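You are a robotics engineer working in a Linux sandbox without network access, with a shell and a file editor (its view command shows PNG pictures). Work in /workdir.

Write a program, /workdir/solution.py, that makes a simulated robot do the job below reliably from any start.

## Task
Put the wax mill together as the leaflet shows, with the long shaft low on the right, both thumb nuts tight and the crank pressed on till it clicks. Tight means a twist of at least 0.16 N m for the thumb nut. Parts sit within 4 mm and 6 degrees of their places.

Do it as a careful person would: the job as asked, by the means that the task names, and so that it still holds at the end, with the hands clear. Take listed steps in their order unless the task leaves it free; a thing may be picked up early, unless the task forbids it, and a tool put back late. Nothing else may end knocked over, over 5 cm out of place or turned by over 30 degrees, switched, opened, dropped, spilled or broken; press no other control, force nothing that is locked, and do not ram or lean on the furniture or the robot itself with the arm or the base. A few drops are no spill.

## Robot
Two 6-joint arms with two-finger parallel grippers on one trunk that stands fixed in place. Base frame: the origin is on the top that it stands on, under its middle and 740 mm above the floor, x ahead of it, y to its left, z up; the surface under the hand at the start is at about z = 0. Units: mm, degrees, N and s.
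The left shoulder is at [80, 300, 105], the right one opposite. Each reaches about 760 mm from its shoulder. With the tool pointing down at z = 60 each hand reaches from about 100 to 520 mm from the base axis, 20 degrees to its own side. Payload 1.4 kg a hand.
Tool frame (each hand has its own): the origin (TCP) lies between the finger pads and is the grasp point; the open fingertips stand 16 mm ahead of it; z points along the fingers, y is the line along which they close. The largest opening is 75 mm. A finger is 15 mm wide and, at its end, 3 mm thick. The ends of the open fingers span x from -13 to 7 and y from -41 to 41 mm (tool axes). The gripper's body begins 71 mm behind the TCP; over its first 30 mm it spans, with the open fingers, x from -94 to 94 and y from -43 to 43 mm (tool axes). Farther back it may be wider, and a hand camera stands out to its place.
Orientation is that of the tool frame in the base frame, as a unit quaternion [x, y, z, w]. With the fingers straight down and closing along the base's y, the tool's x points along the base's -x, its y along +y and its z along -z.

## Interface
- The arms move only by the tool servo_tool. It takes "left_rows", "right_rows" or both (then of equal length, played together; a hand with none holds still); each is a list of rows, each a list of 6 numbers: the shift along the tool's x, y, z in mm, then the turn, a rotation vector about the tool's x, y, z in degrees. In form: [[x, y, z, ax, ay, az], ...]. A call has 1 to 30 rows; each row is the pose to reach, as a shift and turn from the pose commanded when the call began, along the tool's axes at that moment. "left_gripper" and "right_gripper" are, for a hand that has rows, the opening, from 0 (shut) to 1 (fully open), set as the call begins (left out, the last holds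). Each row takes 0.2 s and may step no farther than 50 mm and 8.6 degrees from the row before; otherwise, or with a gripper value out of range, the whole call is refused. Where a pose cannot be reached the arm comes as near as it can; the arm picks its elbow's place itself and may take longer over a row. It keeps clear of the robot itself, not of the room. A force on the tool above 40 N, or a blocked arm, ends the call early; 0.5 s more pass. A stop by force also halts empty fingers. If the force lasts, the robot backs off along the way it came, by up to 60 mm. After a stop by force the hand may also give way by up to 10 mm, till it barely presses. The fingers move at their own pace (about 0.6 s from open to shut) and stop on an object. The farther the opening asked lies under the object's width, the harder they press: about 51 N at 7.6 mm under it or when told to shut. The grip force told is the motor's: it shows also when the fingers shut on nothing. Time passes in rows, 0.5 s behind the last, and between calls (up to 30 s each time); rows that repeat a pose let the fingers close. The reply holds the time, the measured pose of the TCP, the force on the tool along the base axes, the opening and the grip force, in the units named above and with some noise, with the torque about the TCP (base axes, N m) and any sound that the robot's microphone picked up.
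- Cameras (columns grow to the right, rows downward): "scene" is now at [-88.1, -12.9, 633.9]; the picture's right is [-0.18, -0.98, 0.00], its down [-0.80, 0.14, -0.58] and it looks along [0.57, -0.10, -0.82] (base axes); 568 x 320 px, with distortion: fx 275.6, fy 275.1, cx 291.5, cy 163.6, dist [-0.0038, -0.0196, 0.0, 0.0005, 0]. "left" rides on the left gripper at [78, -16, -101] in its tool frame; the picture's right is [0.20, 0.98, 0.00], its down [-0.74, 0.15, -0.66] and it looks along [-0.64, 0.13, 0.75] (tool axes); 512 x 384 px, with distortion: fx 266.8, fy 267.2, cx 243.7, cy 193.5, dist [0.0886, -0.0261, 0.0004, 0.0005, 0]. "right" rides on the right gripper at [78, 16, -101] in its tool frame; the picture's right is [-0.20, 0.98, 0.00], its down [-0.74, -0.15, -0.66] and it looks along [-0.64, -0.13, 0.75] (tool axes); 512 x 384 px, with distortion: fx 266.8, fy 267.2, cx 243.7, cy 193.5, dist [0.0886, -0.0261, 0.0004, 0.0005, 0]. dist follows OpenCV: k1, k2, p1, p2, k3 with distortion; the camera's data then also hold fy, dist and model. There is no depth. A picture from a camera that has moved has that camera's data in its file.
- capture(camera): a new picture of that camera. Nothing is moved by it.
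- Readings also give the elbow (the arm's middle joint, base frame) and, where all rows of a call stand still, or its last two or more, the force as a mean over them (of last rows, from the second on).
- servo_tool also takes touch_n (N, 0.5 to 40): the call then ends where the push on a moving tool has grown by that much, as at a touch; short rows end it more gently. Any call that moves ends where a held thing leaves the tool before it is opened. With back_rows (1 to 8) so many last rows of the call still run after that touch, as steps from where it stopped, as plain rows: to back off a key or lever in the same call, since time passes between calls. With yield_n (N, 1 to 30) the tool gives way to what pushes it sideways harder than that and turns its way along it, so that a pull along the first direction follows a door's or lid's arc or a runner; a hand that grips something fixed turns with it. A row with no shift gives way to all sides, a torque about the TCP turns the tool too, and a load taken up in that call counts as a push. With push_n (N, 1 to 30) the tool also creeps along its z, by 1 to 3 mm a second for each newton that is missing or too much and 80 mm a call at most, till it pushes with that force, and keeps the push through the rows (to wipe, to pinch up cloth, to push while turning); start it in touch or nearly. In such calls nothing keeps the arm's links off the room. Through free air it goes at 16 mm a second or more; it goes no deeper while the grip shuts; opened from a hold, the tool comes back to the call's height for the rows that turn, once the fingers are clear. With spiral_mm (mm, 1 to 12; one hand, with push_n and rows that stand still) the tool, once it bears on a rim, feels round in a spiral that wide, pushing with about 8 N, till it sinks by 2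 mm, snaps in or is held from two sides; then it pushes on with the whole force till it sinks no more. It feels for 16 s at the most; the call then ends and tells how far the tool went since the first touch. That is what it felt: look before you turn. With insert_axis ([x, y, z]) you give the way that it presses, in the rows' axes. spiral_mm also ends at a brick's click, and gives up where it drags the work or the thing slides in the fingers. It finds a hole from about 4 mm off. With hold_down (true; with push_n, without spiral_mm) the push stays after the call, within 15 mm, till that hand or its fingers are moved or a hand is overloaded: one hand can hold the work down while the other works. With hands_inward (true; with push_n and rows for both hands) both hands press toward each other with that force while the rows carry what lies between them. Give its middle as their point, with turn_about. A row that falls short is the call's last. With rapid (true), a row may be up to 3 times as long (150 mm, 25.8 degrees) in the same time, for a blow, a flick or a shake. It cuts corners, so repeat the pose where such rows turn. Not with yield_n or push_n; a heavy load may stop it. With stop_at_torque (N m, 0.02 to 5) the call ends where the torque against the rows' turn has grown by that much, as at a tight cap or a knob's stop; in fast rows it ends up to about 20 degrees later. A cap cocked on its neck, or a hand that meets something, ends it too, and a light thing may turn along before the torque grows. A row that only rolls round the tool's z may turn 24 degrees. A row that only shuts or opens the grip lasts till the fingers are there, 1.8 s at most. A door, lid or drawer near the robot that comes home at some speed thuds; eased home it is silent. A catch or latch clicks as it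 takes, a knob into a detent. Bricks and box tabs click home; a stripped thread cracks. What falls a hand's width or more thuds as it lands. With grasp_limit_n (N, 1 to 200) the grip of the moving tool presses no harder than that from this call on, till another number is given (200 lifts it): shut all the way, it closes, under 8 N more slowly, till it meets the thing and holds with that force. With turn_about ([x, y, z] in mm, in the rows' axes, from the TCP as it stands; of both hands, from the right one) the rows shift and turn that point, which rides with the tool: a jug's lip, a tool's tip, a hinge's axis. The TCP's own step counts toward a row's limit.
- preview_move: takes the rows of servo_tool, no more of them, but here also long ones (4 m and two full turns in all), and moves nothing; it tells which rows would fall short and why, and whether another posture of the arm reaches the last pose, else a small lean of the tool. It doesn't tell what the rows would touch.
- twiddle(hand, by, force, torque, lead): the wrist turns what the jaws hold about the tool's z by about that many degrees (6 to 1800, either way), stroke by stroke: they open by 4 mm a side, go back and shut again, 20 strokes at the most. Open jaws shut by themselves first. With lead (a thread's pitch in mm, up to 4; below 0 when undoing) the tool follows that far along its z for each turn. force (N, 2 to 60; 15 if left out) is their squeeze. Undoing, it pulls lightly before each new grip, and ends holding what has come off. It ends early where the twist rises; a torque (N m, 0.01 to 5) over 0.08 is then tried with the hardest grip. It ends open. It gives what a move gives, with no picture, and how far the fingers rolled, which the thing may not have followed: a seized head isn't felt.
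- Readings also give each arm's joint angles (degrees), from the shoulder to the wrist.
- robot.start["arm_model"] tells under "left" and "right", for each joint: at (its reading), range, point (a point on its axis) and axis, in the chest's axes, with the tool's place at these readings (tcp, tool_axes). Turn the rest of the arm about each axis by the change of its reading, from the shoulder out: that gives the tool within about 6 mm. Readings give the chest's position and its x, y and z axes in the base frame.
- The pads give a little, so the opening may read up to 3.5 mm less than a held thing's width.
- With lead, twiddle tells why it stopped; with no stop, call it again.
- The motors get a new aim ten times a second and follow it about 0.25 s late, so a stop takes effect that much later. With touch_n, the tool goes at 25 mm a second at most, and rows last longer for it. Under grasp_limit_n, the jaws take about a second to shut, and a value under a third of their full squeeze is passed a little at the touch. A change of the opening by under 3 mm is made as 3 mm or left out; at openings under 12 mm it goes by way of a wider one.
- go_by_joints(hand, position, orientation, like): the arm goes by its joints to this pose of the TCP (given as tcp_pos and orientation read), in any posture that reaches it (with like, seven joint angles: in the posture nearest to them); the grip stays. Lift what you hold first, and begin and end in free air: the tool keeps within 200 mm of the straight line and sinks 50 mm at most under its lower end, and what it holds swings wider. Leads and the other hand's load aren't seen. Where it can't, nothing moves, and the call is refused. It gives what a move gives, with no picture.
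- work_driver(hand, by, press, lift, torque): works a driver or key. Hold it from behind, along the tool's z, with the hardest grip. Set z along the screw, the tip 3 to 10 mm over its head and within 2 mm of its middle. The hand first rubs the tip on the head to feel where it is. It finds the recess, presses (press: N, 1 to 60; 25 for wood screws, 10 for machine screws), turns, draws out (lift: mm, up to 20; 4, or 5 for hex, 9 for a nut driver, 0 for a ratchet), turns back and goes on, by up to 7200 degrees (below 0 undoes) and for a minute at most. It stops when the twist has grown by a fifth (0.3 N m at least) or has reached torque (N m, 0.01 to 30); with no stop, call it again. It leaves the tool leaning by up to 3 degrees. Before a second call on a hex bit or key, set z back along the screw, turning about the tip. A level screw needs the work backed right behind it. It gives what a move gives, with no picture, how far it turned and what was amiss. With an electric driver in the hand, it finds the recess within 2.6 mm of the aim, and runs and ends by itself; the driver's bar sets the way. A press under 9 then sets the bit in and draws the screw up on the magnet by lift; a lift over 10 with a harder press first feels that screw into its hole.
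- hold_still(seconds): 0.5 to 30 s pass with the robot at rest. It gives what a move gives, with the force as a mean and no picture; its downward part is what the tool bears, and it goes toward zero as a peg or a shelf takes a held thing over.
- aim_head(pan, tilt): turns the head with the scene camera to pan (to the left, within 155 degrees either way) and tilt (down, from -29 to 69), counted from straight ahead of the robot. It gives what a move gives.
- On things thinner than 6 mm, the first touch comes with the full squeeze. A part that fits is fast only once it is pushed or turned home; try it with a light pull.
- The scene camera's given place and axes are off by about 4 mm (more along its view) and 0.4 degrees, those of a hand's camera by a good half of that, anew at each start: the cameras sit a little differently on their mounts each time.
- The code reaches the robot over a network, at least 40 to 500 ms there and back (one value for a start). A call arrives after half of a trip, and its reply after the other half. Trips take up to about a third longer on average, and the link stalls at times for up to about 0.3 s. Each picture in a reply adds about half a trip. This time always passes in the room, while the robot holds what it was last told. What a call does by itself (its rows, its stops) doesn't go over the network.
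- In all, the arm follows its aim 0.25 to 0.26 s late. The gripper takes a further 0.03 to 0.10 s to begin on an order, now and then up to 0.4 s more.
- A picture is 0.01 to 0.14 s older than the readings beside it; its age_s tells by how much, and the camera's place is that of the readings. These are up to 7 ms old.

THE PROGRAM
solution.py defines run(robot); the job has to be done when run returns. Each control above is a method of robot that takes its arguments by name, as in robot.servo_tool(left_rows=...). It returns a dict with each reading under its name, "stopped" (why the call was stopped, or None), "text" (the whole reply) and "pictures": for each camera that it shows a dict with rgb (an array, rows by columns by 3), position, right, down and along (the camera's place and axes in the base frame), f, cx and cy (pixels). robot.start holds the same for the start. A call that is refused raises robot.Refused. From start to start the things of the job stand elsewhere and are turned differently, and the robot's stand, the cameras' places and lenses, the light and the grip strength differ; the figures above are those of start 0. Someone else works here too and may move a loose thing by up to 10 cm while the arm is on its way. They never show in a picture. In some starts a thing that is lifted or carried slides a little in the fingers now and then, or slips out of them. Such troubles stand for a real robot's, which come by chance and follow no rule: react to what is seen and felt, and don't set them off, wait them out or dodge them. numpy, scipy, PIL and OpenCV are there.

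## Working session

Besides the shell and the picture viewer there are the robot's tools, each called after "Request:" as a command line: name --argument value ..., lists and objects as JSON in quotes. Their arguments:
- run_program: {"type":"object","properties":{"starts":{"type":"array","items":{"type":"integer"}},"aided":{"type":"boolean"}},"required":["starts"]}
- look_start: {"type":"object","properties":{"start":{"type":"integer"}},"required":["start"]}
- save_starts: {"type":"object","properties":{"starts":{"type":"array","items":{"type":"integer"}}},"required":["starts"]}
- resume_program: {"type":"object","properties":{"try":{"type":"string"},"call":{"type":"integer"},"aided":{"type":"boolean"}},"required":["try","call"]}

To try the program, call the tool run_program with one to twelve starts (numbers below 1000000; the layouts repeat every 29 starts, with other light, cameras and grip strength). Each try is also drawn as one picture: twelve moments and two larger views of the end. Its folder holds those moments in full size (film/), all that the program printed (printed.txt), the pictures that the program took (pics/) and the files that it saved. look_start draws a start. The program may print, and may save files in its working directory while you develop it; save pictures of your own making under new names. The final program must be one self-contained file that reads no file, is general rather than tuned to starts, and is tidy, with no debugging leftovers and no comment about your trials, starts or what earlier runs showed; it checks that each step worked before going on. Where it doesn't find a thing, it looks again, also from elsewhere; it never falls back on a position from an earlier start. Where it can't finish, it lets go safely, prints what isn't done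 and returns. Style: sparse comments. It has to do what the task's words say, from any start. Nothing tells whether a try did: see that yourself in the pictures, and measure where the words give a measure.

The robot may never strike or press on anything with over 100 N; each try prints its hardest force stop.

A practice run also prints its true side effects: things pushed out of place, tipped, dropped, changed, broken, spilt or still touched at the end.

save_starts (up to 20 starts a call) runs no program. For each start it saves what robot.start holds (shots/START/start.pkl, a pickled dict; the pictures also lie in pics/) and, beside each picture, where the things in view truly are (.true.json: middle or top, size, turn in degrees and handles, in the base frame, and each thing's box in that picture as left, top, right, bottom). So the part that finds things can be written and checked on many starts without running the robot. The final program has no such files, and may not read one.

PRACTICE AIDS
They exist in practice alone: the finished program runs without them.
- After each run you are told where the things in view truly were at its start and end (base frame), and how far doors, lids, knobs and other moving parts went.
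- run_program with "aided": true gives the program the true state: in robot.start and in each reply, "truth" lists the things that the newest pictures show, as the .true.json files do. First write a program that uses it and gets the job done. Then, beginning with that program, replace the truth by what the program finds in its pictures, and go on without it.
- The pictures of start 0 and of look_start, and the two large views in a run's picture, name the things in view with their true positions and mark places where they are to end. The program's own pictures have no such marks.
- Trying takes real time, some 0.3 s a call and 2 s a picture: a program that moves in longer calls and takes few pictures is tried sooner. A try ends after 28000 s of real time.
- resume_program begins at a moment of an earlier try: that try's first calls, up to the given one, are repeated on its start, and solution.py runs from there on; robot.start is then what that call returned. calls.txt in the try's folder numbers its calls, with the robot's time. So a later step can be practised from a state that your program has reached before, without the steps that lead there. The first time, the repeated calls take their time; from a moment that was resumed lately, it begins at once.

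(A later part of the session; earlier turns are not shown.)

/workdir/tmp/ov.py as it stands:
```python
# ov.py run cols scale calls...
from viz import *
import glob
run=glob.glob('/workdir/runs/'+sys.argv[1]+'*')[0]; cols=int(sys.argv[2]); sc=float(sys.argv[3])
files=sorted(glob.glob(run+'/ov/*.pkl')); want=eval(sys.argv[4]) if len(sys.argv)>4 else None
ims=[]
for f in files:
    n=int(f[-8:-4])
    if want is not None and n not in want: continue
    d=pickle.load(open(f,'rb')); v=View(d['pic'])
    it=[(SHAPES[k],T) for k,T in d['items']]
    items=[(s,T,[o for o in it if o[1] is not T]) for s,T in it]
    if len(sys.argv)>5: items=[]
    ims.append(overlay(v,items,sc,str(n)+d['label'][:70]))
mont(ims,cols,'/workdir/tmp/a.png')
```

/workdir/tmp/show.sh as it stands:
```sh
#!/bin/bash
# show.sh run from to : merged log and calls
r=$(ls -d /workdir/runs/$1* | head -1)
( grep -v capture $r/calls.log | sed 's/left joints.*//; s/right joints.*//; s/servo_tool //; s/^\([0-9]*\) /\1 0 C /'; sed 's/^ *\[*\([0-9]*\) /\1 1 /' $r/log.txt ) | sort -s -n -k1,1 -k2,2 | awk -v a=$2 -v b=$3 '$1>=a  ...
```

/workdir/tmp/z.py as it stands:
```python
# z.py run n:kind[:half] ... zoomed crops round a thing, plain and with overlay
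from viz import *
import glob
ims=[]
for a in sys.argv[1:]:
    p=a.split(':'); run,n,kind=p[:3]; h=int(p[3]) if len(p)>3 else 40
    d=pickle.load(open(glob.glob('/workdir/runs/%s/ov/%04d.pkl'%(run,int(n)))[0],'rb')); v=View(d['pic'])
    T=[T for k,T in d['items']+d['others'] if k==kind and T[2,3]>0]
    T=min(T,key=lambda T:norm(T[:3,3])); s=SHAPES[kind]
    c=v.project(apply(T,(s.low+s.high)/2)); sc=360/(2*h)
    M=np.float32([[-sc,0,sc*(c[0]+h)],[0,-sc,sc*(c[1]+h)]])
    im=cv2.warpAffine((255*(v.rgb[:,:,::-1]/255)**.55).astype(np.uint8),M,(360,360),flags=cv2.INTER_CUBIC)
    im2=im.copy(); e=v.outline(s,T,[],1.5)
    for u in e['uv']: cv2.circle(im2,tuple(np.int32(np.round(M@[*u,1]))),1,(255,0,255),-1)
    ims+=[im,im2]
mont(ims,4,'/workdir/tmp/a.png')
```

View /workdir/tmp/a.png

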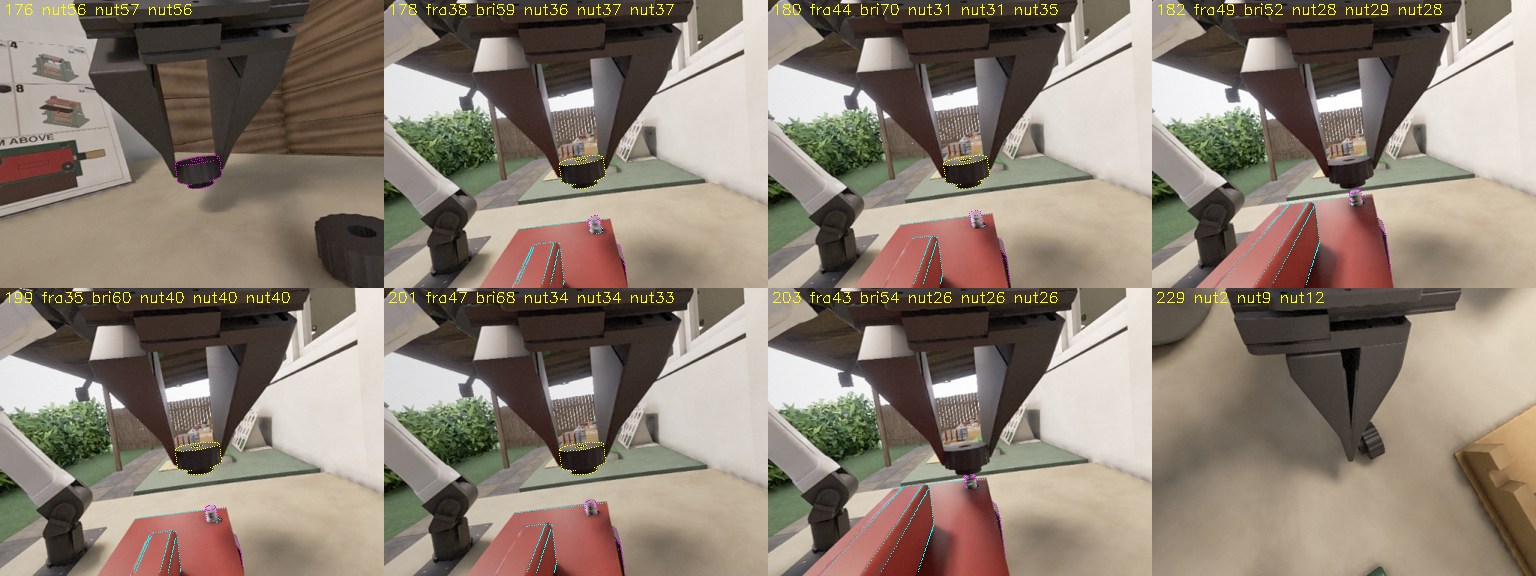

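```bash
cd /workdir; cat src/d_vision.py
```

```text
from c_parts import *


# ---------------------------------------------------------------- pictures

# Bounds of log(red / green), log(blue / green) and log brightness, each against the table top's.
COLOURS = dict(green=[(-3, -0.15), (-0.7, 0.45), (-3.5, 0.4)],
               copper=[(0.35, 3), (-3, -0.3), (-3.5, 0.4)],
               brass=[(0.08, 0.75), (-3, -0.38), (-3, 0.4)],
               red=[(0.55, 3), (-0.4, 0.6), (-3, 0.4)],
               brown=[(0.13, 0.6), (-0.45, 0.2), (-3, -0.6)],
               iron=[(-0.3, 0.12), (-0.1, 0.6), (-4, -0.75)],
               steel=[(-0.3, 0.08), (0.04, 0.6), (-1.2, 1)],
               wood=[(0.02, 0.45), (-0.8, -0.1), (-1.3, 0.5)])
SOFTNESS = np.array([0.03, 0.04, 0.1], np.float32)
PALLOR = np.array([2.2, 2.2, 1], np.float32)
SURE_COLOURS = ("green", "copper", "brass", "red", "brown", "iron")


def likeness(tint, material):
    low, high = np.array(COLOURS[material], np.float32).T
    room = (np.minimum(tint - low, high - tint) / SOFTNESS).min(-1)
    return 0.5 + 0.5 * np.tanh(room / 2)


class View:
    """One picture with its lens; poses given to it are in the camera's frame."""

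    def __init__(self, picture):
        self.rgb = np.asarray(picture["rgb"], np.float32)
        self.size = np.array(self.rgb.shape[1::-1])
        self.f = np.array([picture["f"], picture.get("fy", picture["f"])])
        self.centre = np.array([picture["cx"], picture["cy"]])
        self.dist = np.array(picture.get("dist", np.zeros(5)), float)
        axes = np.c_[picture["right"], picture["down"], picture["along"]]
        self.pose = pose(picture["position"], Rotation.from_matrix(axes).as_matrix())
        self.tone = cv2.GaussianBlur(np.sqrt(self.rgb + 6) * 16, (0, 0), 0.6)
        mix = np.array([[1, -1, 0], [0, -1, 1], [1 / 3, 1 / 3, 1 / 3]], np.float32)
        self.tint = cv2.transform(np.log(cv2.GaussianBlur(self.rgb, (0, 0), 0.7) + 3), mix)

    def project(self, X):
        xy = X[..., :2] / np.maximum(X[..., 2:], 1.0)
        r = np.minimum((xy ** 2).sum(-1, keepdims=True), 2.2)
        k1, k2, p1, p2, k3 = self.dist
        cross = 2 * xy[..., :1] * xy[..., 1:]
        xy = xy * (1 + r * (k1 + r * (k2 + r * k3))) + cross * [p1, p2] + (r + 2 * xy ** 2) * [p2, p1]
        return xy * self.f + self.centre

    def rays(self, uv):
        K = np.array([[self.f[0], 0, self.centre[0]], [0, self.f[1], self.centre[1]], [0, 0, 1]])
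        xy = cv2.undistortPoints(np.asarray(uv, float).reshape(-1, 1, 2), K, self.dist)[:, 0]
        return np.c_[xy, np.ones(len(xy))]

    def inside(self, uv, margin=0):
        return ((uv >= margin) & (uv <= self.size - 1 - margin)).all(-1)

    def may_show(self, shape, T):
        X = apply(T, box(*zip(shape.low, shape.high)))
        slack = X[:, 2:] * (self.size / 2 + 40) / self.f
        return not ((X[:, :2] > slack).all(0) | (X[:, :2] < -slack).all(0)).any() and X[:, 2].max() > 0

    def mask(self, bodies, materials=()):
        """Zero where none of the bodies is; else one, or the number of the listed material."""
        M = np.zeros(self.rgb.shape[:2], np.uint8)
        for shape, T in bodies:
            X = apply(T, shape.corners)
            uv, first = np.int32(np.round(np.clip(self.project(X), -2000, 2000) * 8)), 0
            for name, V in shape.pieces:
                own = slice(first, first + len(V))
                first += len(V)
                if X[own, 2].min() > 5 and (name in materials or not materials):
                    value = materials.index(name) + 1 if materials else 1
                    cv2.fillConvexPoly(M, cv2.convexHull(uv[own]), value, shift=3)
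        return M

    @staticmethod
    def cast(bodies, D):
        """Depth, surface number, material and plane of what each ray meets first."""
        depth, surface = np.full(len(D), np.inf), np.full(len(D), -1)
        material, plane = np.full(len(D), "", "U8"), np.zeros((len(D), 4))
        for k, (shape, T) in enumerate(bodies):
            t, face = shape.cast(inv(T)[:3, 3], D @ T[:3, :3])
            hit = t < depth
            face = face[hit]
            depth[hit], surface[hit] = t[hit], shape.group[face] + 1000 * k
            material[hit], plane[hit] = shape.material[face], shape.planes[face] @ inv(T)
        return depth, surface, material, plane

    def outline(self, shape, T, others=(), step=4.0, skip=()):
        """Points on the shape's visible edges, with the materials on both sides of each."""
        i, j, f, g, sharp = shape.edges.T
        front = shape.planes @ inv(T)[:, 3] > 0
        C = apply(T, shape.corners)
        use = (front[f] != front[g]) | (front[f] & (sharp > 0))
        use = np.flatnonzero(use & (np.minimum(C[i, 2], C[j, 2]) > 10) & ~np.isin(shape.material[f], skip))
        length = np.minimum(norm(self.project(C[i[use]]) - self.project(C[j[use]]), axis=1), 600)
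        count = np.diff(np.r_[0, np.floor(np.cumsum(length) / step)]).astype(int)
        edge = np.repeat(use, count)
        t = np.concatenate([(np.arange(n) + 0.5) / max(n, 1) for n in count] + [[]])[:, None]
        X = C[i[edge]] * (1 - t) + C[j[edge]] * t
        uv = self.project(X)
        n = (self.project(X + 0.01 * (C[j[edge]] - C[i[edge]])) - uv)[:, ::-1] * [1, -1]
        n /= norm(n, axis=1, keepdims=True) + 1e-12
        ok = self.inside(uv, 4)
        edge, t, X, uv, n = edge[ok], t[ok], X[ok], uv[ok], n[ok]
        if not len(X):
            return None
        D = X / X[:, 2:]
        side = np.c_[n / self.f, np.zeros(len(n))]
        rays = np.vstack([D + s * side for s in (0, -0.4, 0.4, -2.2, 2.2)])
        depth, surface, material, plane = (a.reshape(5, len(X), *a.shape[1:])
                                           for a in self.cast([(shape, T), *others], rays))
        ring = sharp[edge] == 2
        own = (surface[1:3] >= 0) & (surface[1:3] < 1000)
        crease = (plane[1, :, :3] * plane[2, :, :3]).sum(1) < 0.95
        differ = crease | (np.abs(plane[1, :, 3] - plane[2, :, 3]) > 8) | (material[1] != material[2])
        ok = (depth[0] > X[:, 2] - 0.7) & own.any(0) & (differ | ring)
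        ok &= (depth[1:3].min(0) > X[:, 2] - 6) & (np.abs(depth[1:3] - X[:, 2]).min(0) < 8)
        ok &= (material[1] == material[3]) & (material[2] == material[4])
        lone = (surface[1] == surface[3]) & (surface[2] == surface[4])
        ok &= lone | (material[1] != material[2])
        if ok.sum() < 6:
            return None
        return dict(X=apply(inv(T), X[ok]), uv=uv[ok], n=n[ok], sides=material[1:3, ok], edge=edge[ok], t=t[ok],
                    weight=np.where(lone[ok], 1.0, 0.4))

    def sample(self, image, uv):
        uv = uv.astype(np.float32)
        return cv2.remap(image, uv[..., 0], uv[..., 1], cv2.INTER_LINEAR, borderMode=cv2.BORDER_REPLICATE)

    def peaks(self, e, reach, count=6):
        """The places across each edge point that look most like that edge, and how much they do."""
        s = np.arange(-2 * reach - 5, 2 * reach + 6) / 2
        line = e["uv"][:, None] + s[:, None] * e["n"][:, None]
        along = e["n"][:, None, ::-1] * [1, -1]
        tone = sum(self.sample(self.tone, line + k * along) for k in (-1.2, 0, 1.2)) / 3
        step = tone[:, 5:-3] - tone[:, 3:-5]
        grey = step.mean(2, keepdims=True)
        S = np.sqrt(grey[..., 0] ** 2 + 2 * ((step - grey) ** 2).sum(2))
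        worth = S ** 2 / (S ** 2 + 20)
        tint = self.sample(self.tint, line)
        for material in SURE_COLOURS:
            rows = np.flatnonzero((e["sides"] == material).any(0))
            if len(rows):
                p = likeness(tint[rows], material)
                pale = np.maximum(p, likeness(tint[rows] * PALLOR, material))
                a, b = (e["sides"][k, rows, None] == material for k in (0, 1))
                fits = np.where(a, pale[:, :-8], 1 - 0.75 * p[:, :-8]) * np.where(b, pale[:, 8:], 1 - 0.75 * p[:, 8:])
                worth[rows] *= 0.1 + 0.9 * fits
        a, b, c = S[:, :-2], S[:, 1:-1], S[:, 2:]
        worth = np.where((b >= a) & (b > c) & self.inside(line[:, 5:-5], 1), worth[:, 1:-1], 0)
        place = s[5:-5] + np.clip(0.25 * (a - c) / np.minimum(a - 2 * b + c, -1e-6), -0.25, 0.25)
        best = np.argsort(-worth * (1 + 0.002 * b), 1)[:, :count]
        return np.take_along_axis(place, best, 1), np.take_along_axis(worth, best, 1)

    def slopes(self, e, T):
        """Pixels that each edge point moves across its edge for a small motion of the shape."""
        X = apply(T, e["X"])
        g = np.stack([((self.project(X + 0.01 * a) - self.project(X)) * e["n"]).sum(1) for a in T[:3, :3].T], 1) * 100
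        return np.c_[g, np.cross(e["X"], g) * np.pi / 180]

    def fit(self, shape, T, cov, others=()):
        """Moves a shape, whose pose is known within cov, onto its edges.

        Returns the motion, its covariance, the share of the edges that was met and their length in pixels."""
        firm, d, doubt = inv(cov), np.zeros(6), cov
        extent = np.ptp(np.clip(self.project(apply(T, shape.corners)), 0, self.size), axis=0).sum()
        step = float(np.clip(extent / 70, 1.5, 6))
        for turn in range(4):
            now = T @ twist(d)
            e = self.outline(shape, now, others, step)
            if e is None:
                return np.zeros(6), cov, 0.0, 0.0
            J = self.slopes(e, now)
            sigma = np.sqrt(((J @ doubt) * J).sum(1)).max()
            reach = int(np.clip(2.6 * sigma + 3, 4, 60))
            place, worth = self.peaks(e, reach, min(reach // 2 + 2, 9))
            weight = e["weight"] * min(step / 4, 40 / e["weight"].sum())
            moves = np.zeros((1, 6))
            if sigma > 1.5:
                moves = np.random.default_rng(turn).multivariate_normal(np.zeros(6), doubt * 1.3, 3000)
                moves[:300] *= 0.3
                s = np.arange(-reach, reach + 1)
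                blur = np.clip(sigma / 5, 1.2, 3.5)
                table = (worth[..., None] * np.exp(-0.5 * ((s - place[..., None]) / blur) ** 2)).max(1)
                index = np.clip(np.rint(moves @ J.T).astype(int) + reach, 0, 2 * reach)
                score = table[np.arange(len(J)), index] @ weight - 0.2 * (((d + moves) @ firm) * (d + moves)).sum(1)
                moves = moves[np.argsort(-score)[:24]]
            for width in np.geomspace(np.clip(sigma / 3, 1.2, 4), 0.7, 9):
                miss = place - (moves @ J.T)[..., None]
                near = worth * np.exp(-0.5 * (miss / width) ** 2)
                share = near / (near.sum(2, keepdims=True) + 0.2) * (weight / width ** 2)[:, None]
                H = (J.T * share.sum(2)[:, None]) @ J + firm
                pull = (share * miss).sum(2) @ J - (d + moves) @ firm
                moves = moves + np.linalg.solve(H, pull[..., None])[..., 0]
            met = (worth * np.exp(-0.5 * (place - (moves @ J.T)[..., None]) ** 2 / 1.2)).max(2)
            best = np.argmax(met @ weight - 0.2 * (((d + moves) @ firm) * (d + moves)).sum(1))
            d = untwist(twist(d) @ twist(moves[best]))
            doubt = 2 * inv(H[best]) + 0.01 * cov
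            if turn and np.abs(J @ moves[best]).max() < 1:
                break
        return d, inv(H[best]), met[best] @ weight / weight.sum(), len(J) * step
```

```bash
cd /workdir; tmp/show.sh 015_start0 205 282 " [lrs] [fb][a-z]* sh" | cut -c1-150 | grep -v " C .*right_rows=[0-9]* |" | head -70
```

```text
206  r nut sh0.63 len260 d[-0.2 0.1 -2.4 -0.2 -0.4 0.1] sd[0.9 0.2 0.2 0.5 0.4 1.8]
206  304s] held nut at [-155.7 118.4 25.3] miss [-0.1 0.1 0. ] TRUE [-157. 119. 34.] yaw 14.0 tilt 0 err [ 0.2 -2.3 0.3]
207  C 306.5 right_rows=6 touch_n=20 | [198.6, 54.4, 17.1] F[-0.9, 0.1, 2.1] M[-0.04, 0.1, 0.01] o28.1 g51
209  C 308.7 right_rows=1 right_gripper=0.51 | [198.4, 56.1, 18.9] F[-1.1, -3.0, -0.7] M[0.03, 0.01, 0.0] o38.1 g0
212  C 316.2 aim_head pan=-12 tilt=50
213  s nut sh0.86 len42 d[-0. -0.1 0. 0. 0. -0. ] sd[0.8 1.4 1.4 0.2 0.2 8. ]
213  316s] add nut [199.1 72.8] -80 up [-0. -0. -1.] True
213  s nut sh0.64 len34 d[0.1 0.1 0.1 0. 0. 0.1] sd[1.2 2.1 1.7 0.2 0.2 8. ]
213  316s] add nut [ 275. -481.2] 20 up [-0. 0. -1.] True
214  C 319.7 aim_head pan=-55 tilt=62
216  C 322.8 aim_head pan=40 tilt=60
217  s crank sh0.56 len193 d[ 1.1 0.3 -0.3 0. 0. -0.6] sd[1.8 0.6 1.8 0.2 0.2 0.7]
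217  323s] add crank [ 306. -236.1] -24 up [0. 0. 1.] True
218  C 326.3 aim_head pan=-95 tilt=69
220  C 331.2 right_rows=18 right_gripper=1.0 | [418.1, -267.7, 102.8] F[1.1, -0.1, -0.2] M[-0.02, 0.04, -0.06] o75.0 g0
221  331s] add board [460. -92.2] 165 up [0. 0. 1.] True
221  331s] plan nut right w 30 pad [-1.8 0. 7.6] z [0.61, 0.0, 0.79] hop [195.8 62.6]
222  C 345.0 right_rows=27 right_gripper=0.72 | [169.7, 75.2, 63.1] F[-0.3, 3.0, -0.2] M[-0.01, -0.06, 0.0] o54.1 g0
223  r nut sh0.62 len186 d[ 1. 1.2 -8.8 0.4 0. -0.5] sd[0.1 0.2 0.8 0.4 0.4 3.8]
225  r nut sh0.42 len179 d[-0. 0.5 -3. 0.1 -0.1 0. ] sd[0.1 0.1 0.5 0.4 0.4 2.7]
227  C 351.4 right_rows=1 grasp_limit_n=200 right_gripper=0.0 | [196.7, 65.3, 33.8] F[-0.9, -1.8, -0.7] M[-0.02, 0.01, 0.01] o28.7 g52
229  352s] TROUBLE the nut is no longer held as it was ['pick', 'close_on', 'inspect', 'inspect']
229  352s] plan nut right w 30 pad [-2.1 0. 6.1] z [0.6, 0.0, 0.8] hop [195.8 62.6]
230  354s] TROUBLE the nut slipped out of the fingers ['travel', 'run_free', 'play', 'call']
230  354s] plan nut right w 30 pad [-1.8 0. 7.6] z [0.61, 0.0, 0.79] hop [ 401.5 -420. ]
231  C 368.4 right_rows=30 right_gripper=0.72 | [353.6, -380.2, 138.6] F[-2.5, 1.2, -2.3] M[-0.04, 0.0, -0.06] o54.4 g0
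232  C 372.2 right_rows=15 right_gripper=0.72 | [237.1, -490.4, 61.3] F[-0.4, 1.1, 1.4] M[0.0, 0.03, 0.02] o54.4 g0
233  r nut sh0.68 len171 d[ 1. -2.7 -3.8 0.1 0.2 0.8] sd[0.2 0.2 0.8 0.4 0.4 3.9]
235  r nut sh0.54 len186 d[ 0.3 0.1 -2.5 -0. -0. -0.1] sd[0.1 0.1 0.5 0.4 0.4 2.6]
237  C 380.0 right_rows=1 grasp_limit_n=200 right_gripper=0.0 | [263.2, -472.6, 19.7] F[-0.7, -0.1, 0.6] M[0.0, 0.01, -0.02] o28.9 g51
239  r nut sh0.65 len169 d[ 1.5 0.1 -0.1 0.1 0.5 0.1] sd[0.2 0.2 0.6 1. 1.9 1. ]
239  381s] held nut at [ -85.8 -432.5 46.9] miss [-0.6 0.5 0. ] TRUE [ -88. -432. 38.] yaw -122.0 tilt 0 err [ 8.3 -1.5 0.9]
239  381s] plan nut right w 30 pad [-2.4 -0.1 7.9] z [0.6, 0.0, 0.8] hop [ 436.5 -420. ]
241  r nut sh0.76 len173 d[ 0.1 -0. 0.5 0.1 -0.3 -0. ] sd[0.2 0.2 0.5 1. 1.8 0.9]
241  392s] held nut at [ 68.6 -376.6 44.6] miss [ 1. 57.3 -0. ] TRUE [ 79. -377. 47.] yaw 91.0 tilt 91 err [ 3.3 1.3 -2.6]
242  C 394.3 right_rows=7 touch_n=20 | [424.3, -422.0, 11.1] F[0.0, -0.1, 1.2] M[0.0, 0.06, 0.0] o28.9 g51
244  C 396.5 right_rows=1 right_gripper=0.51 | [424.2, -422.1, 12.7] F[-0.1, 0.0, -0.9] M[0.04, 0.01, 0.01] o37.9 g0
245  398s] plan nut right w 30 pad [-2.6 0. 8.5] z [0.87, 0.0, 0.5] hop [ 437.6 -415.8]
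246  C 404.8 right_rows=6 right_gripper=0.72 | [397.4, -419.7, 64.5] F[-4.0, 1.0, -1.1] M[-0.01, -0.05, 0.06] o53.9 g0
247  r nut sh0.70 len246 d[-2.1 -0. -0.2 -0. 0.1 -0. ] sd[0.6 0.3 0.8 1.3 0.4 0.4]
247  405s] plan nut right w 30 pad [ 1.8 0. 12.4] z [-0.61, 0.0, -0.79] hop [ 445. -385.]
248  C 408.1 right_rows=6 right_gripper=0.72 | [385.9, -422.4, 40.8] F[1.8, 0.0, 1.3] M[-0.01, 0.09, -0.02] o53.9 g0
249  r nut sh0.62 len207 d[-0.8 -2. 0. -0.1 0.1 0. ] sd[0.3 0.4 0.9 1.4 0.4 0.4]
251  r nut sh0.64 len232 d[-0.8 1.8 0.1 -0.4 -0. 0.1] sd[0.1 0.5 0.6 1.6 0.4 0.4]
253  C 413.9 right_rows=1 grasp_limit_n=200 right_gripper=0.0 | [427.2, -423.1, 11.5] F[0.1, 0.7, 0.3] M[0.0, -0.01, -0.01] o28.6 g51
255  r nut sh0.58 len238 d[-0.7 -0.1 -0.1 -0.1 -0. 0.1] sd[0.5 0.3 0.6 1. 1.9 1. ]
255  415s] held nut at [ 91.6 -378.2 42.2] miss [ -1.8 -57.3 0. ] TRUE [ 81. -377. 42.] yaw 88.0 tilt 89 err [ 7.4 0.2 -0.1]
255  415s] plan nut right w 30 pad [ 3.3 0. 10.8] z [-0.61, 0.0, -0.79] hop [ 445. -385.]
257  r nut sh0.58 len238 d[-0.1 -0. 0.4 -0.1 0.3 -0.1] sd[0.5 0.3 0.5 1. 1.8 1. ]
257  421s] held nut at [ 84.5 -340.6 31.1] miss [-0.6 -0.8 0. ] TRUE [ 83. -339. 42.] yaw -99.0 tilt 2 err [ 6.2 -0.4 -2.7]
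258  C 423.7 right_rows=7 touch_n=20 | [430.2, -390.9, 15.4] F[-0.8, 0.9, 0.2] M[0.02, 0.01, -0.03] o28.6 g51
260  C 425.7 right_rows=1 right_gripper=0.51 | [431.3, -390.6, 16.2] F[-1.1, -0.2, -0.6] M[-0.03, 0.0, 0.01] o38.6 g0
261  427s] plan nut right w 30 pad [ 0. 0. 14.5] z [0.71, 0.0, -0.71] final c0.0
262  C 432.1 right_rows=19 right_gripper=0.72 | [391.1, -381.6, 47.9] F[-1.2, -1.1, -1.4] M[0.02, -0.04, 0.04] o53.6 g0
263  r nut sh0.70 len228 d[-2.1 -1.4 -1.4 -0.1 -0.1 0.5] sd[0.3 1.1 0.4 0.3 0.3 4.4]
265  r nut sh0.63 len286 d[-0. -0.8 -0.7 0.3 0. 0.9] sd[0.2 0.8 0.2 0.3 0.3 3.8]
267  C 437.4 right_rows=1 grasp_limit_n=200 right_gripper=0.0 | [427.0, -386.1, 11.7] F[-0.5, 0.4, 0.2] M[0.02, -0.04, -0.01] o28.9 g50
269  r nut sh0.69 len247 d[ 1.3 0. -0.8 -0.3 0.6 0. ] sd[0.9 0.2 0.2 0.5 0.4 1. ]
269  439s] held nut at [ 82.4 -340.2 26.4] miss [-0.3 0.9 0. ] TRUE [ 81. -339. 35.] yaw -99.0 tilt 1 err [ 6.2 0. -0.3]
269  439s] plan nut right w 30 pad [-0.9 -0.1 15.8] z [0.72, 0.0, -0.7] final c0.0
271  r nut sh0.36 len257 d[ 0.4 -0.1 -0. -0. -0.4 0. ] sd[0.7 0.2 0.2 0.4 0.4 1. ]
271  444s] held nut at [ 20.4 70.2 210.3] miss [ 0.3 -0.7 0. ] TRUE [ 19. 70. 218.] yaw 10.0 tilt 1 err [1.3 0.5 0.7]
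273  r nut sh0.34 len257 d[ 0.2 -0.1 -0.1 -0. 0. 0. ] sd[0.7 0.2 0.2 0.4 0.5 1. ]
273  446s] held nut at [ 22.4 71.8 207.5] miss [-0. -0.3 0. ] TRUE [ 21. 71. 216.] yaw 10.0 tilt 1 err [ 1.3 1.2 -0.1]
275  448s] TROUBLE the nut is no longer held as it was ['bring', 'align', 'inspect', 'inspect']
276  450s] plan nut right w 30 pad [-1.4 0. 15.9] z [0.71, 0.0, -0.7] hop [200. 70.]
278  r nut sh0.54 len256 d[ 0.1 0.1 -0.1 -0.2 -0.6 0. ] sd[0.6 0.2 0.1 0.3 0.4 1.1]
278  453s] held nut at [-156.9 117.8 27.6] miss [-0.1 -0.1 0. ] TRUE [-159. 118. 36.] yaw -31.0 tilt 0 err [ 0.7 -2.2 0.8]
279  C 456.2 right_rows=7 touch_n=20 | [201.5, 67.6, 28.6] F[-0.7, -2.0, 9.2] M[0.15, -0.01, 0.06] o28.9 g51
281  C 458.9 right_rows=1 right_gripper=0.51 | [199.5, 68.0, 28.3] F[-0.5, -2.5, 0.4] M[0.05, -0.05, -0.03] o37.9 g0
```

```bash
cd /workdir; grep -h "heard\|left the tool" runs/015_start*/calls.log | cut -c1-60,150-260 | head -20; grep -c "heard" runs/015_start*/calls.log | tr '\n' ' '; echo; grep "STEP\|TROUBLE\|GAVE\|plan block" runs/015_start3/log.txt | sed "s/\['fit', /[/" | cut -c1-130 | head -40
```

```text
230 354.4 servo_tool right_rows=19 | [197.1, 64.6, 62.7] F[-ng left the tool; the commanded pose is now the measured one
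308 428.5 servo_tool right_rows=13 | [366.3, -314.5, 121.2] hing left the tool; the commanded pose is now the measured one
350 511.5 servo_tool right_rows=1 | [366.0, -389.1, 58.6] F[ing left the tool; the commanded pose is now the measured one
651 893.0 servo_tool right_rows=30 | [260.4, -421.5, 56.7] Fing left the tool; the commanded pose is now the measured one
runs/015_start0/calls.log:0 runs/015_start10/calls.log:0 runs/015_start11/calls.log:0 runs/015_start13/calls.log:0 runs/015_start14/calls.log:0 runs/015_start16/calls.log:0 runs/015_start18/calls.log:0 runs/015_start2/calls.log:0 runs/015_start3/calls.log:0 runs/015_start4/calls.log:0 runs/015_start5/calls.log:0 runs/015_start7/calls.log:0 
[17 35s] STEP ('trough', 1)
[44 80s] STEP ('long', 1)
[70 113s] STEP ('short', 1)
[97 144s] STEP ('block', 1)
[97 144s] plan block right w 27 pad [ 0.  0. 20.] z [0.09, 0.0, -1.0] hop [ 375. -210.]
[106 158s] plan block right w 27 pad [-3.2  0.2 19.9] z [0.08, -0.01, -1.0] hop [ 375. -210.]
[112 167s] plan block right w 27 pad [ 0.  0. 25.] z [0.71, 0.0, -0.71] final c0.0
[117 174s] plan block right w 27 pad [ 0.  0. 25.] z [0.42, 0.0, -0.91] hop [ 375. -210.]
[119 178s] plan block right w 27 pad [ 0.  0. 25.] z [0.71, 0.0, -0.71] final c0.0
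[127 189s] plan block right w 27 pad [-3.7  0.9 27.6] z [0.77, -0.02, -0.64] final c0.0
[189 267s] TROUBLE the block did not go in ['set_in', 'insert', 'insert']
[190 268s] plan block right w 27 pad [-11.3   3.8  30.8] z [0.67, -0.08, -0.74] hop [235.  70.]
[196 278s] plan block left w 27 pad [ 0.  0. 25.] z [0.71, 0.0, -0.71] final c0.0
[202 292s] TROUBLE the left arm was stopped: stopped in row 1 (left hand): the force on the tool passed its limit at 44 N (the rea
[206 300s] plan block left w 26 pad [-0.   7.  20.7] z [0.0, 0.5, -0.87] hop [200.  70.]
[213 310s] plan block left w 26 pad [ 0.1  5.7 20.1] z [0.0, 0.51, -0.86] hop [200.  70.]
[219 318s] plan block right w 27 pad [ 0.  0. 25.] z [0.71, 0.0, -0.71] final c0.0
[228 332s] plan block right w 27 pad [-2.9  0.8 25.6] z [0.78, -0.0, -0.63] final c0.0
[270 371s] TROUBLE the block did not go in ['set_in', 'insert', 'insert']
[271 372s] plan block right w 27 pad [-3.5  1.  25.7] z [0.76, -0.01, -0.65] hop [235. 105.]
[277 383s] plan block left w 27 pad [ 0.  0. 25.] z [0.57, 0.0, -0.82] final c0.0
[286 399s] plan block left w 27 pad [ 0.8  0.1 22.2] z [0.58, 0.01, -0.81] final c0.0
[298 414s] STEP ('block', -1)
[298 414s] plan block right w 27 pad [ 0.  0. 25.] z [0.57, 0.0, -0.82] final c0.0
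[307 426s] plan block right w 27 pad [-0.2  0.1 25.5] z [0.58, 0.0, -0.82] final c0.0
[308 428s] TROUBLE the block slipped out of the fingers ['travel', 'run_free', 'play', 'call']
[311 432s] plan block right w 27 pad [ 3.2  0.  15.6] z [-0.79, 0.0, 0.61] hop [ 367.6 -397.9]
[313 437s] plan block right w 27 pad [-3.7  0.  16.5] z [0.92, 0.0, 0.38] hop [ 362.1 -377.6]
[321 454s] plan block right w 27 pad [-2.2  0.1 17.6] z [0.92, 0.01, 0.39] hop [ 362.1 -377.6]
[327 466s] plan block right w 27 pad [-3.7  0.  16.5] z [0.92, 0.0, 0.38] hop [ 362.1 -377.6]
[335 480s] plan block right w 27 pad [-3.9  0.1 17.1] z [0.92, 0.0, 0.39] hop [ 362.1 -377.6]
[341 492s] plan block right w 27 pad [-3.7  0.  16.5] z [0.92, 0.0, 0.38] hop [ 362.1 -377.6]
[349 506s] plan block right w 27 pad [-31.1  -0.   15.3] z [0.93, 0.01, 0.38] hop [ 362.1 -377.6]
[350 512s] TROUBLE the block slipped out of the fingers ['travel', 'run_free', 'play', 'call']
[353 515s] plan block right w 27 pad [ 3.2  0.  15.6] z [-0.79, 0.0, 0.61] hop [ 367.6 -397.9]
[355 521s] plan block right w 27 pad [ 2.4  0.  21.2] z [-0.61, 0.0, -0.79] hop [ 410. -350.]
[363 531s] plan block right w 27 pad [ 3.7  0.1 20.1] z [-0.61, 0.01, -0.79] hop [ 305. -420.]
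[369 542s] plan block right w 27 pad [ 0.  0. 25.] z [0.57, 0.0, -0.82] final c0.0
[371 548s] plan block right w 26 pad [ 0.   8.8 17.2] z [-0.0, -0.38, 0.92] hop [ 305. -420.]
[379 563s] plan block right w 26 pad [-0.2  8.7 17.3] z [-0.01, -0.41, 0.91] hop [ 305. -420.]
```

```bash
cd /workdir; tmp/show.sh 015_start3 117 150 " [lrs] [fb]r[a-z]* sh" | cut -c1-150; tmp/show.sh 015_start3 299 313 " [lrs] [fb]r[a-z]* sh" | cut -c1-150;  ./py tmp/ov.py 015_start3 4 0.75 "[121,123,127,135,139,143,307,310]"
```

```text
117  C 173.5 right_rows=4 | [337.5, -226.2, 62.2] F[1.7, 1.4, -0.6] M[-0.02, -0.03, -0.05] o50.5 g0
117  174s] plan block right w 27 pad [ 0. 0. 25.] z [0.42, 0.0, -0.91] hop [ 375. -210.]
118  C 177.7 right_rows=15 right_gripper=0.68 | [380.7, -232.3, 79.6] F[-3.1, 1.1, -1.7] M[-0.05, 0.01, -0.03] o50.5 g0
119  r block sh0.79 len338 d[ 0. 0. -0.1 -0. 0. -0. ] sd[0.2 0.7 0.5 0.3 0.3 0.5]
119  178s] plan block right w 27 pad [ 0. 0. 25.] z [0.71, 0.0, -0.71] final c0.0
120  C 182.2 right_rows=15 right_gripper=0.68 | [336.9, -225.6, 63.1] F[1.5, 0.1, 0.1] M[-0.03, 0.01, 0.01] o50.5 g0
121  r block sh0.86 len240 d[-0.1 -0.3 0.2 -0. 0. -0.4] sd[0.6 0.2 0.2 0.2 0.2 0.8]
122  C 184.6 right_rows=4 | [366.2, -213.6, 27.2] F[-2.6, -1.5, 0.4] M[0.02, 0.05, -0.04] o50.5 g0
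123  r block sh0.54 len269 d[ 0.1 0.1 0.1 -0. -0. 0.1] sd[0.6 0.2 0.2 0.2 0.2 1. ]
124  C 186.3 right_rows=1 | [369.2, -210.0, 28.1] F[-0.3, -1.1, 2.3] M[-0.02, 0.05, 0.05] o50.5 g0
125  C 187.8 right_rows=1 grasp_limit_n=200 right_gripper=0.0 | [369.7, -210.5, 27.6] F[-2.8, -0.7, -0.5] M[0.0, -0.05, 0.01] o26.5 g50
126  C 188.9 right_rows=2 | [367.4, -211.0, 55.5] F[0.6, 0.8, -3.1] M[0.03, -0.06, -0.02] o26.5 g50
127  r block sh0.70 len231 d[ 3.3 -0.6 -2.7 1. 5. 1. ] sd[1.1 0.3 0.2 0.5 0.9 0.9]
127  189s] held block at [ 24.3 -158.8 24.8] miss [-0.3 6.1 27.2] TRUE [ 22. -159. 42.] yaw 116.0 tilt 1 err [ 6.6 1. -2.6]
127  189s] plan block right w 27 pad [-3.7 0.9 27.6] z [0.77, -0.02, -0.64] final c0.0
128  C 193.7 right_rows=16 | [339.4, 18.6, 220.8] F[0.5, 0.7, 1.5] M[-0.06, 0.05, 0.04] o26.5 g50
129  r block sh0.71 len204 d[ 0.5 -0.1 -0.1 0.1 -0. 0.3] sd[0.8 0.2 0.2 0.4 0.7 0.8]
129  194s] held block at [ -1.2 71.9 189.5] miss [-0.5 -0.4 0.4] TRUE [ -5. 73. 206.] yaw 89.0 tilt 6 err [ 2.9 -1.2 -1.6]
130  C 195.2 right_rows=2 | [341.1, 17.3, 200.3] F[1.7, 5.7, 0.9] M[-0.05, 0.0, -0.01] o26.5 g50
131  r block sh0.55 len227 d[ 0.2 -0.3 -0.2 -0.1 0.3 -0.5] sd[0.8 0.2 0.2 0.4 0.7 0.7]
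131  195s] held block at [ -0.3 71.6 168.5] miss [-0.5 0.3 -0.4] TRUE [ -5. 73. 185.] yaw 89.0 tilt 5 err [ 3.8 -1.5 -1.6]
132  C 196.5 right_rows=1 | [341.7, 16.9, 200.2] F[0.8, 4.1, 0.4] M[-0.02, 0.02, -0.01] o26.5 g50
133  r block sh0.52 len268 d[ 0.7 -0.3 -0.1 -0.1 -0.2 0. ] sd[0.7 0.2 0.2 0.4 0.6 0.5]
133  196s] held block at [ 0.8 71.3 168.4] miss [ 0. -0.2 -0.3] TRUE [ -5. 73. 185.] yaw 89.0 tilt 5 err [ 4.9 -1.9 -1.6]
134  C 197.8 right_rows=1 | [341.0, 16.0, 200.6] F[0.7, 2.5, 0.5] M[-0.02, 0.0, -0.02] o26.5 g50
135  r block sh0.61 len340 d[12.4 -1.7 -1.7 -0.7 -8.3 5.8] sd[0.9 0.3 0.3 0.6 1. 0.7]
135  198s] held block at [ 12.4 69. 167.2] miss [-0.7 -8.6 6. ] TRUE [ -5. 72. 186.] yaw 90.0 tilt 5 err [14.3 -3. -4.1]
136  C 199.2 right_rows=2 | [333.5, 18.7, 208.1] F[-2.0, -4.2, -3.4] M[-0.05, -0.07, 0.02] o26.5 g50
137  r block sh0.61 len339 d[-0.2 -0.1 0. -0. 0.2 0.3] sd[0.7 0.2 0.2 0.5 0.7 0.5]
137  199s] held block at [ -0.9 70.9 171.3] miss [0.2 0.4 0.4] TRUE [-15. 75. 192.] yaw 84.0 tilt 3 err [13.4 -4.4 -5.8]
138  C 200.6 right_rows=1 | [334.1, 18.9, 205.9] F[0.8, 0.5, -1.0] M[0.02, 0.01, -0.01] o26.5 g49
139  r block sh0.58 len342 d[-0.1 -0. 0.1 -0.1 0.2 0. ] sd[0.6 0.2 0.2 0.4 0.7 0.5]
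139  201s] held block at [ -0.4 70.9 169. ] miss [-0.1 0.5 0.2] TRUE [-14. 75. 190.] yaw 84.0 tilt 4 err [12.9 -4.4 -6.1]
139  201s] CHECKPOINT at_block1
140  C 202.1 right_rows=2 | [334.2, 19.5, 196.6] F[1.1, 4.3, 0.7] M[-0.01, 0.07, 0.04] o26.5 g50
141  C 203.1 right_rows=2 | [336.2, 19.2, 195.0] F[-0.6, 2.4, 7.4] M[-0.04, 0.12, 0.03] o26.5 g50
142  C 204.6 right_rows=4 | [340.3, 19.4, 192.7] F[-3.8, 0.8, 18.2] M[-0.11, 0.22, -0.04] o26.5 g50
143  r block sh0.58 len326 d[-0.3 -0. 0. 0. 0.1 -0.1] sd[0.6 0.2 0.2 0.4 0.6 0.4]
143  205s] held block at [ 8.4 71.4 160. ] miss [ 1.1 -3.5 -0.6] TRUE [ -7. 75. 180.] yaw 83.0 tilt 1 err [13.6 -4. -5.1]
144  C 206.7 right_rows=5 | [334.8, 19.0, 202.0] F[1.6, 3.4, 0.9] M[0.0, -0.03, 0.07] o26.5 g51
145  r block sh0.58 len339 d[ 0.1 0. 0.1 -0. 0. 0. ] sd[0.6 0.2 0.2 0.4 0.6 0.4]
145  207s] held block at [ 0.8 70.9 165.9] miss [-0.1 -0.1 0.1] TRUE [-13. 75. 186.] yaw 83.0 tilt 3 err [13. -4.3 -5.2]
146  C 208.0 right_rows=1 | [334.2, 18.8, 205.1] F[-2.3, -6.1, -5.4] M[0.01, -0.02, 0.03] o26.5 g50
147  r block sh0.56 len337 d[-0. 0. 0. 0. 0.1 0. ] sd[0.5 0.2 0.2 0.4 0.6 0.4]
147  208s] held block at [ 0.4 70.3 168.8] miss [-0.2 0.1 0.1] TRUE [-13. 74. 189.] yaw 83.0 tilt 3 err [12.6 -3.8 -5.2]
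148  C 209.5 right_rows=2 | [333.5, 19.2, 196.8] F[1.8, 5.5, 3.1] M[-0.03, 0.0, -0.01] o26.5 g50
149  C 210.5 right_rows=2 | [333.9, 18.8, 195.1] F[0.5, 2.2, 6.7] M[-0.07, 0.09, 0.04] o26.5 g50
150  C 212.0 right_rows=4 | [338.1, 18.8, 192.8] F[-4.6, 0.1, 16.9] M[-0.15, 0.21, -0.04] o26.5 g50
299  C 417.6 left_rows=12 | [283.7, 357.2, 322.3] F[1.3, -1.2, 1.4] M[0.0, 0.02, 0.07] o35.5 g0
300  C 420.1 right_rows=9 right_gripper=0.68 | [302.9, -384.3, 68.3] F[0.2, 0.4, 2.0] M[0.03, 0.02, 0.05] o51.5 g0
301  r block sh0.91 len238 d[-1.4 -3.3 0.4 0.1 -0.1 -1. ] sd[0.8 0.2 0.5 0.3 0.3 0.8]
302  C 422.2 right_rows=4 | [324.5, -408.4, 31.6] F[-0.3, 0.7, 0.7] M[0.0, 0.01, -0.02] o51.5 g0
303  r block sh0.84 len286 d[ 0.1 0.8 -0.3 0.1 -0.1 0.1] sd[0.5 0.2 0.2 0.3 0.3 0.7]
304  C 423.6 right_rows=1 | [324.7, -407.9, 29.4] F[-0.5, 0.5, 0.1] M[-0.03, 0.02, 0.0] o51.5 g0
305  C 424.9 right_rows=1 grasp_limit_n=200 right_gripper=0.0 | [324.9, -407.6, 28.9] F[-2.1, 0.5, 1.4] M[0.0, -0.01, 0.02] o26.5 g50
306  C 426.0 right_rows=2 | [322.8, -406.6, 57.7] F[-2.8, 0.1, -2.4] M[-0.01, -0.04, 0.04] o26.5 g50
307  r block sh0.81 len268 d[-0.4 -0.3 -0.6 -0.3 0.3 0.3] sd[0.6 0.3 0.3 0.5 0.6 0.8]
307  426s] held block at [ -24.2 -362.7 28.4] miss [ -0.2 0.8 -50.4] TRUE [ -23. -362. 43.] yaw -141.0 tilt 1 err [ 5.1 -1.1 0.1]
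307  426s] plan block right w 27 pad [-0.2 0.1 25.5] z [0.58, 0.0, -0.82] final c0.0
308  C 428.5 right_rows=13 | [366.3, -314.5, 121.2] F[-1.8, -0.2, -0.5] M[-0.02, 0.0, 0.0] o0.0 g39 stopped in row 5 (right hand): the held thing left
308  428s] TROUBLE the block slipped out of the fingers ['travel', 'run_free', 'play', 'call']
309  C 430.7 right_rows=8 | [274.5, -361.2, 315.9] F[-0.4, 0.9, -3.4] M[-0.01, -0.07, -0.05] o0.0 g38
310  C 431.9 aim_head pan=-12 tilt=50
311  s block sh0.91 len42 d[ 0.6 0.2 -0. 0. 0. 1.6] sd[1.9 1.5 1.4 0.2 0.2 5.3]
311  432s] add block [ 373.6 -386.2] -42 up [-0. 0. -1.] True
311  432s] plan block right w 27 pad [ 3.2 0. 15.6] z [-0.79, 0.0, 0.61] hop [ 367.6 -397.9]
312  C 437.4 right_rows=10 right_gripper=0.68 | [331.2, -353.4, 44.9] F[3.8, -0.3, 1.6] M[0.01, 0.11, 0.07] o50.7 g0
313  r block sh0.62 len309 d[ 0.5 -0.1 0.8 -0.8 0.1 -0. ] sd[0.3 0.2 1.3 1.6 0.3 0.3]
313  437s] plan block right w 27 pad [-3.7 0. 16.5] z [0.92, 0.0, 0.38] hop [ 362.1 -377.6]
```

View /workdir/tmp/a.png

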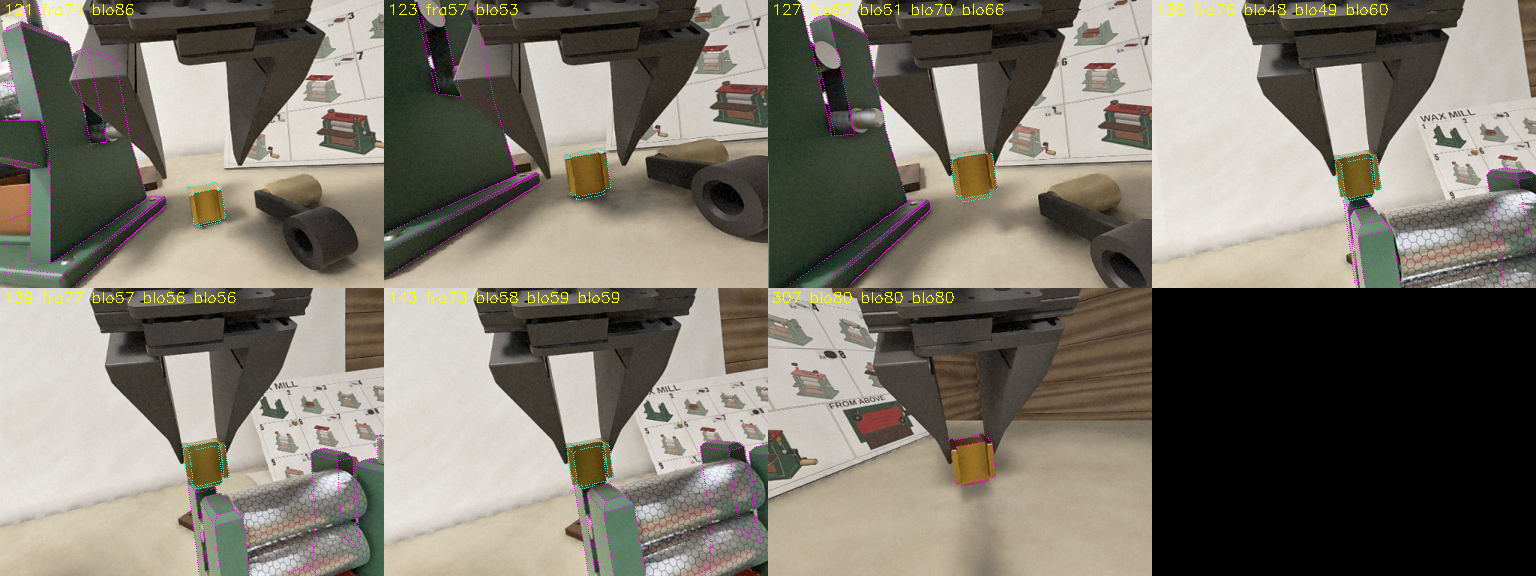

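```bash
cd /workdir; ./py tmp/z.py 015_start3:123:block:45 015_start3:127:block:45 015_start3:133:block:45 015_start3:135:block:45
```

```text
(no output)
```

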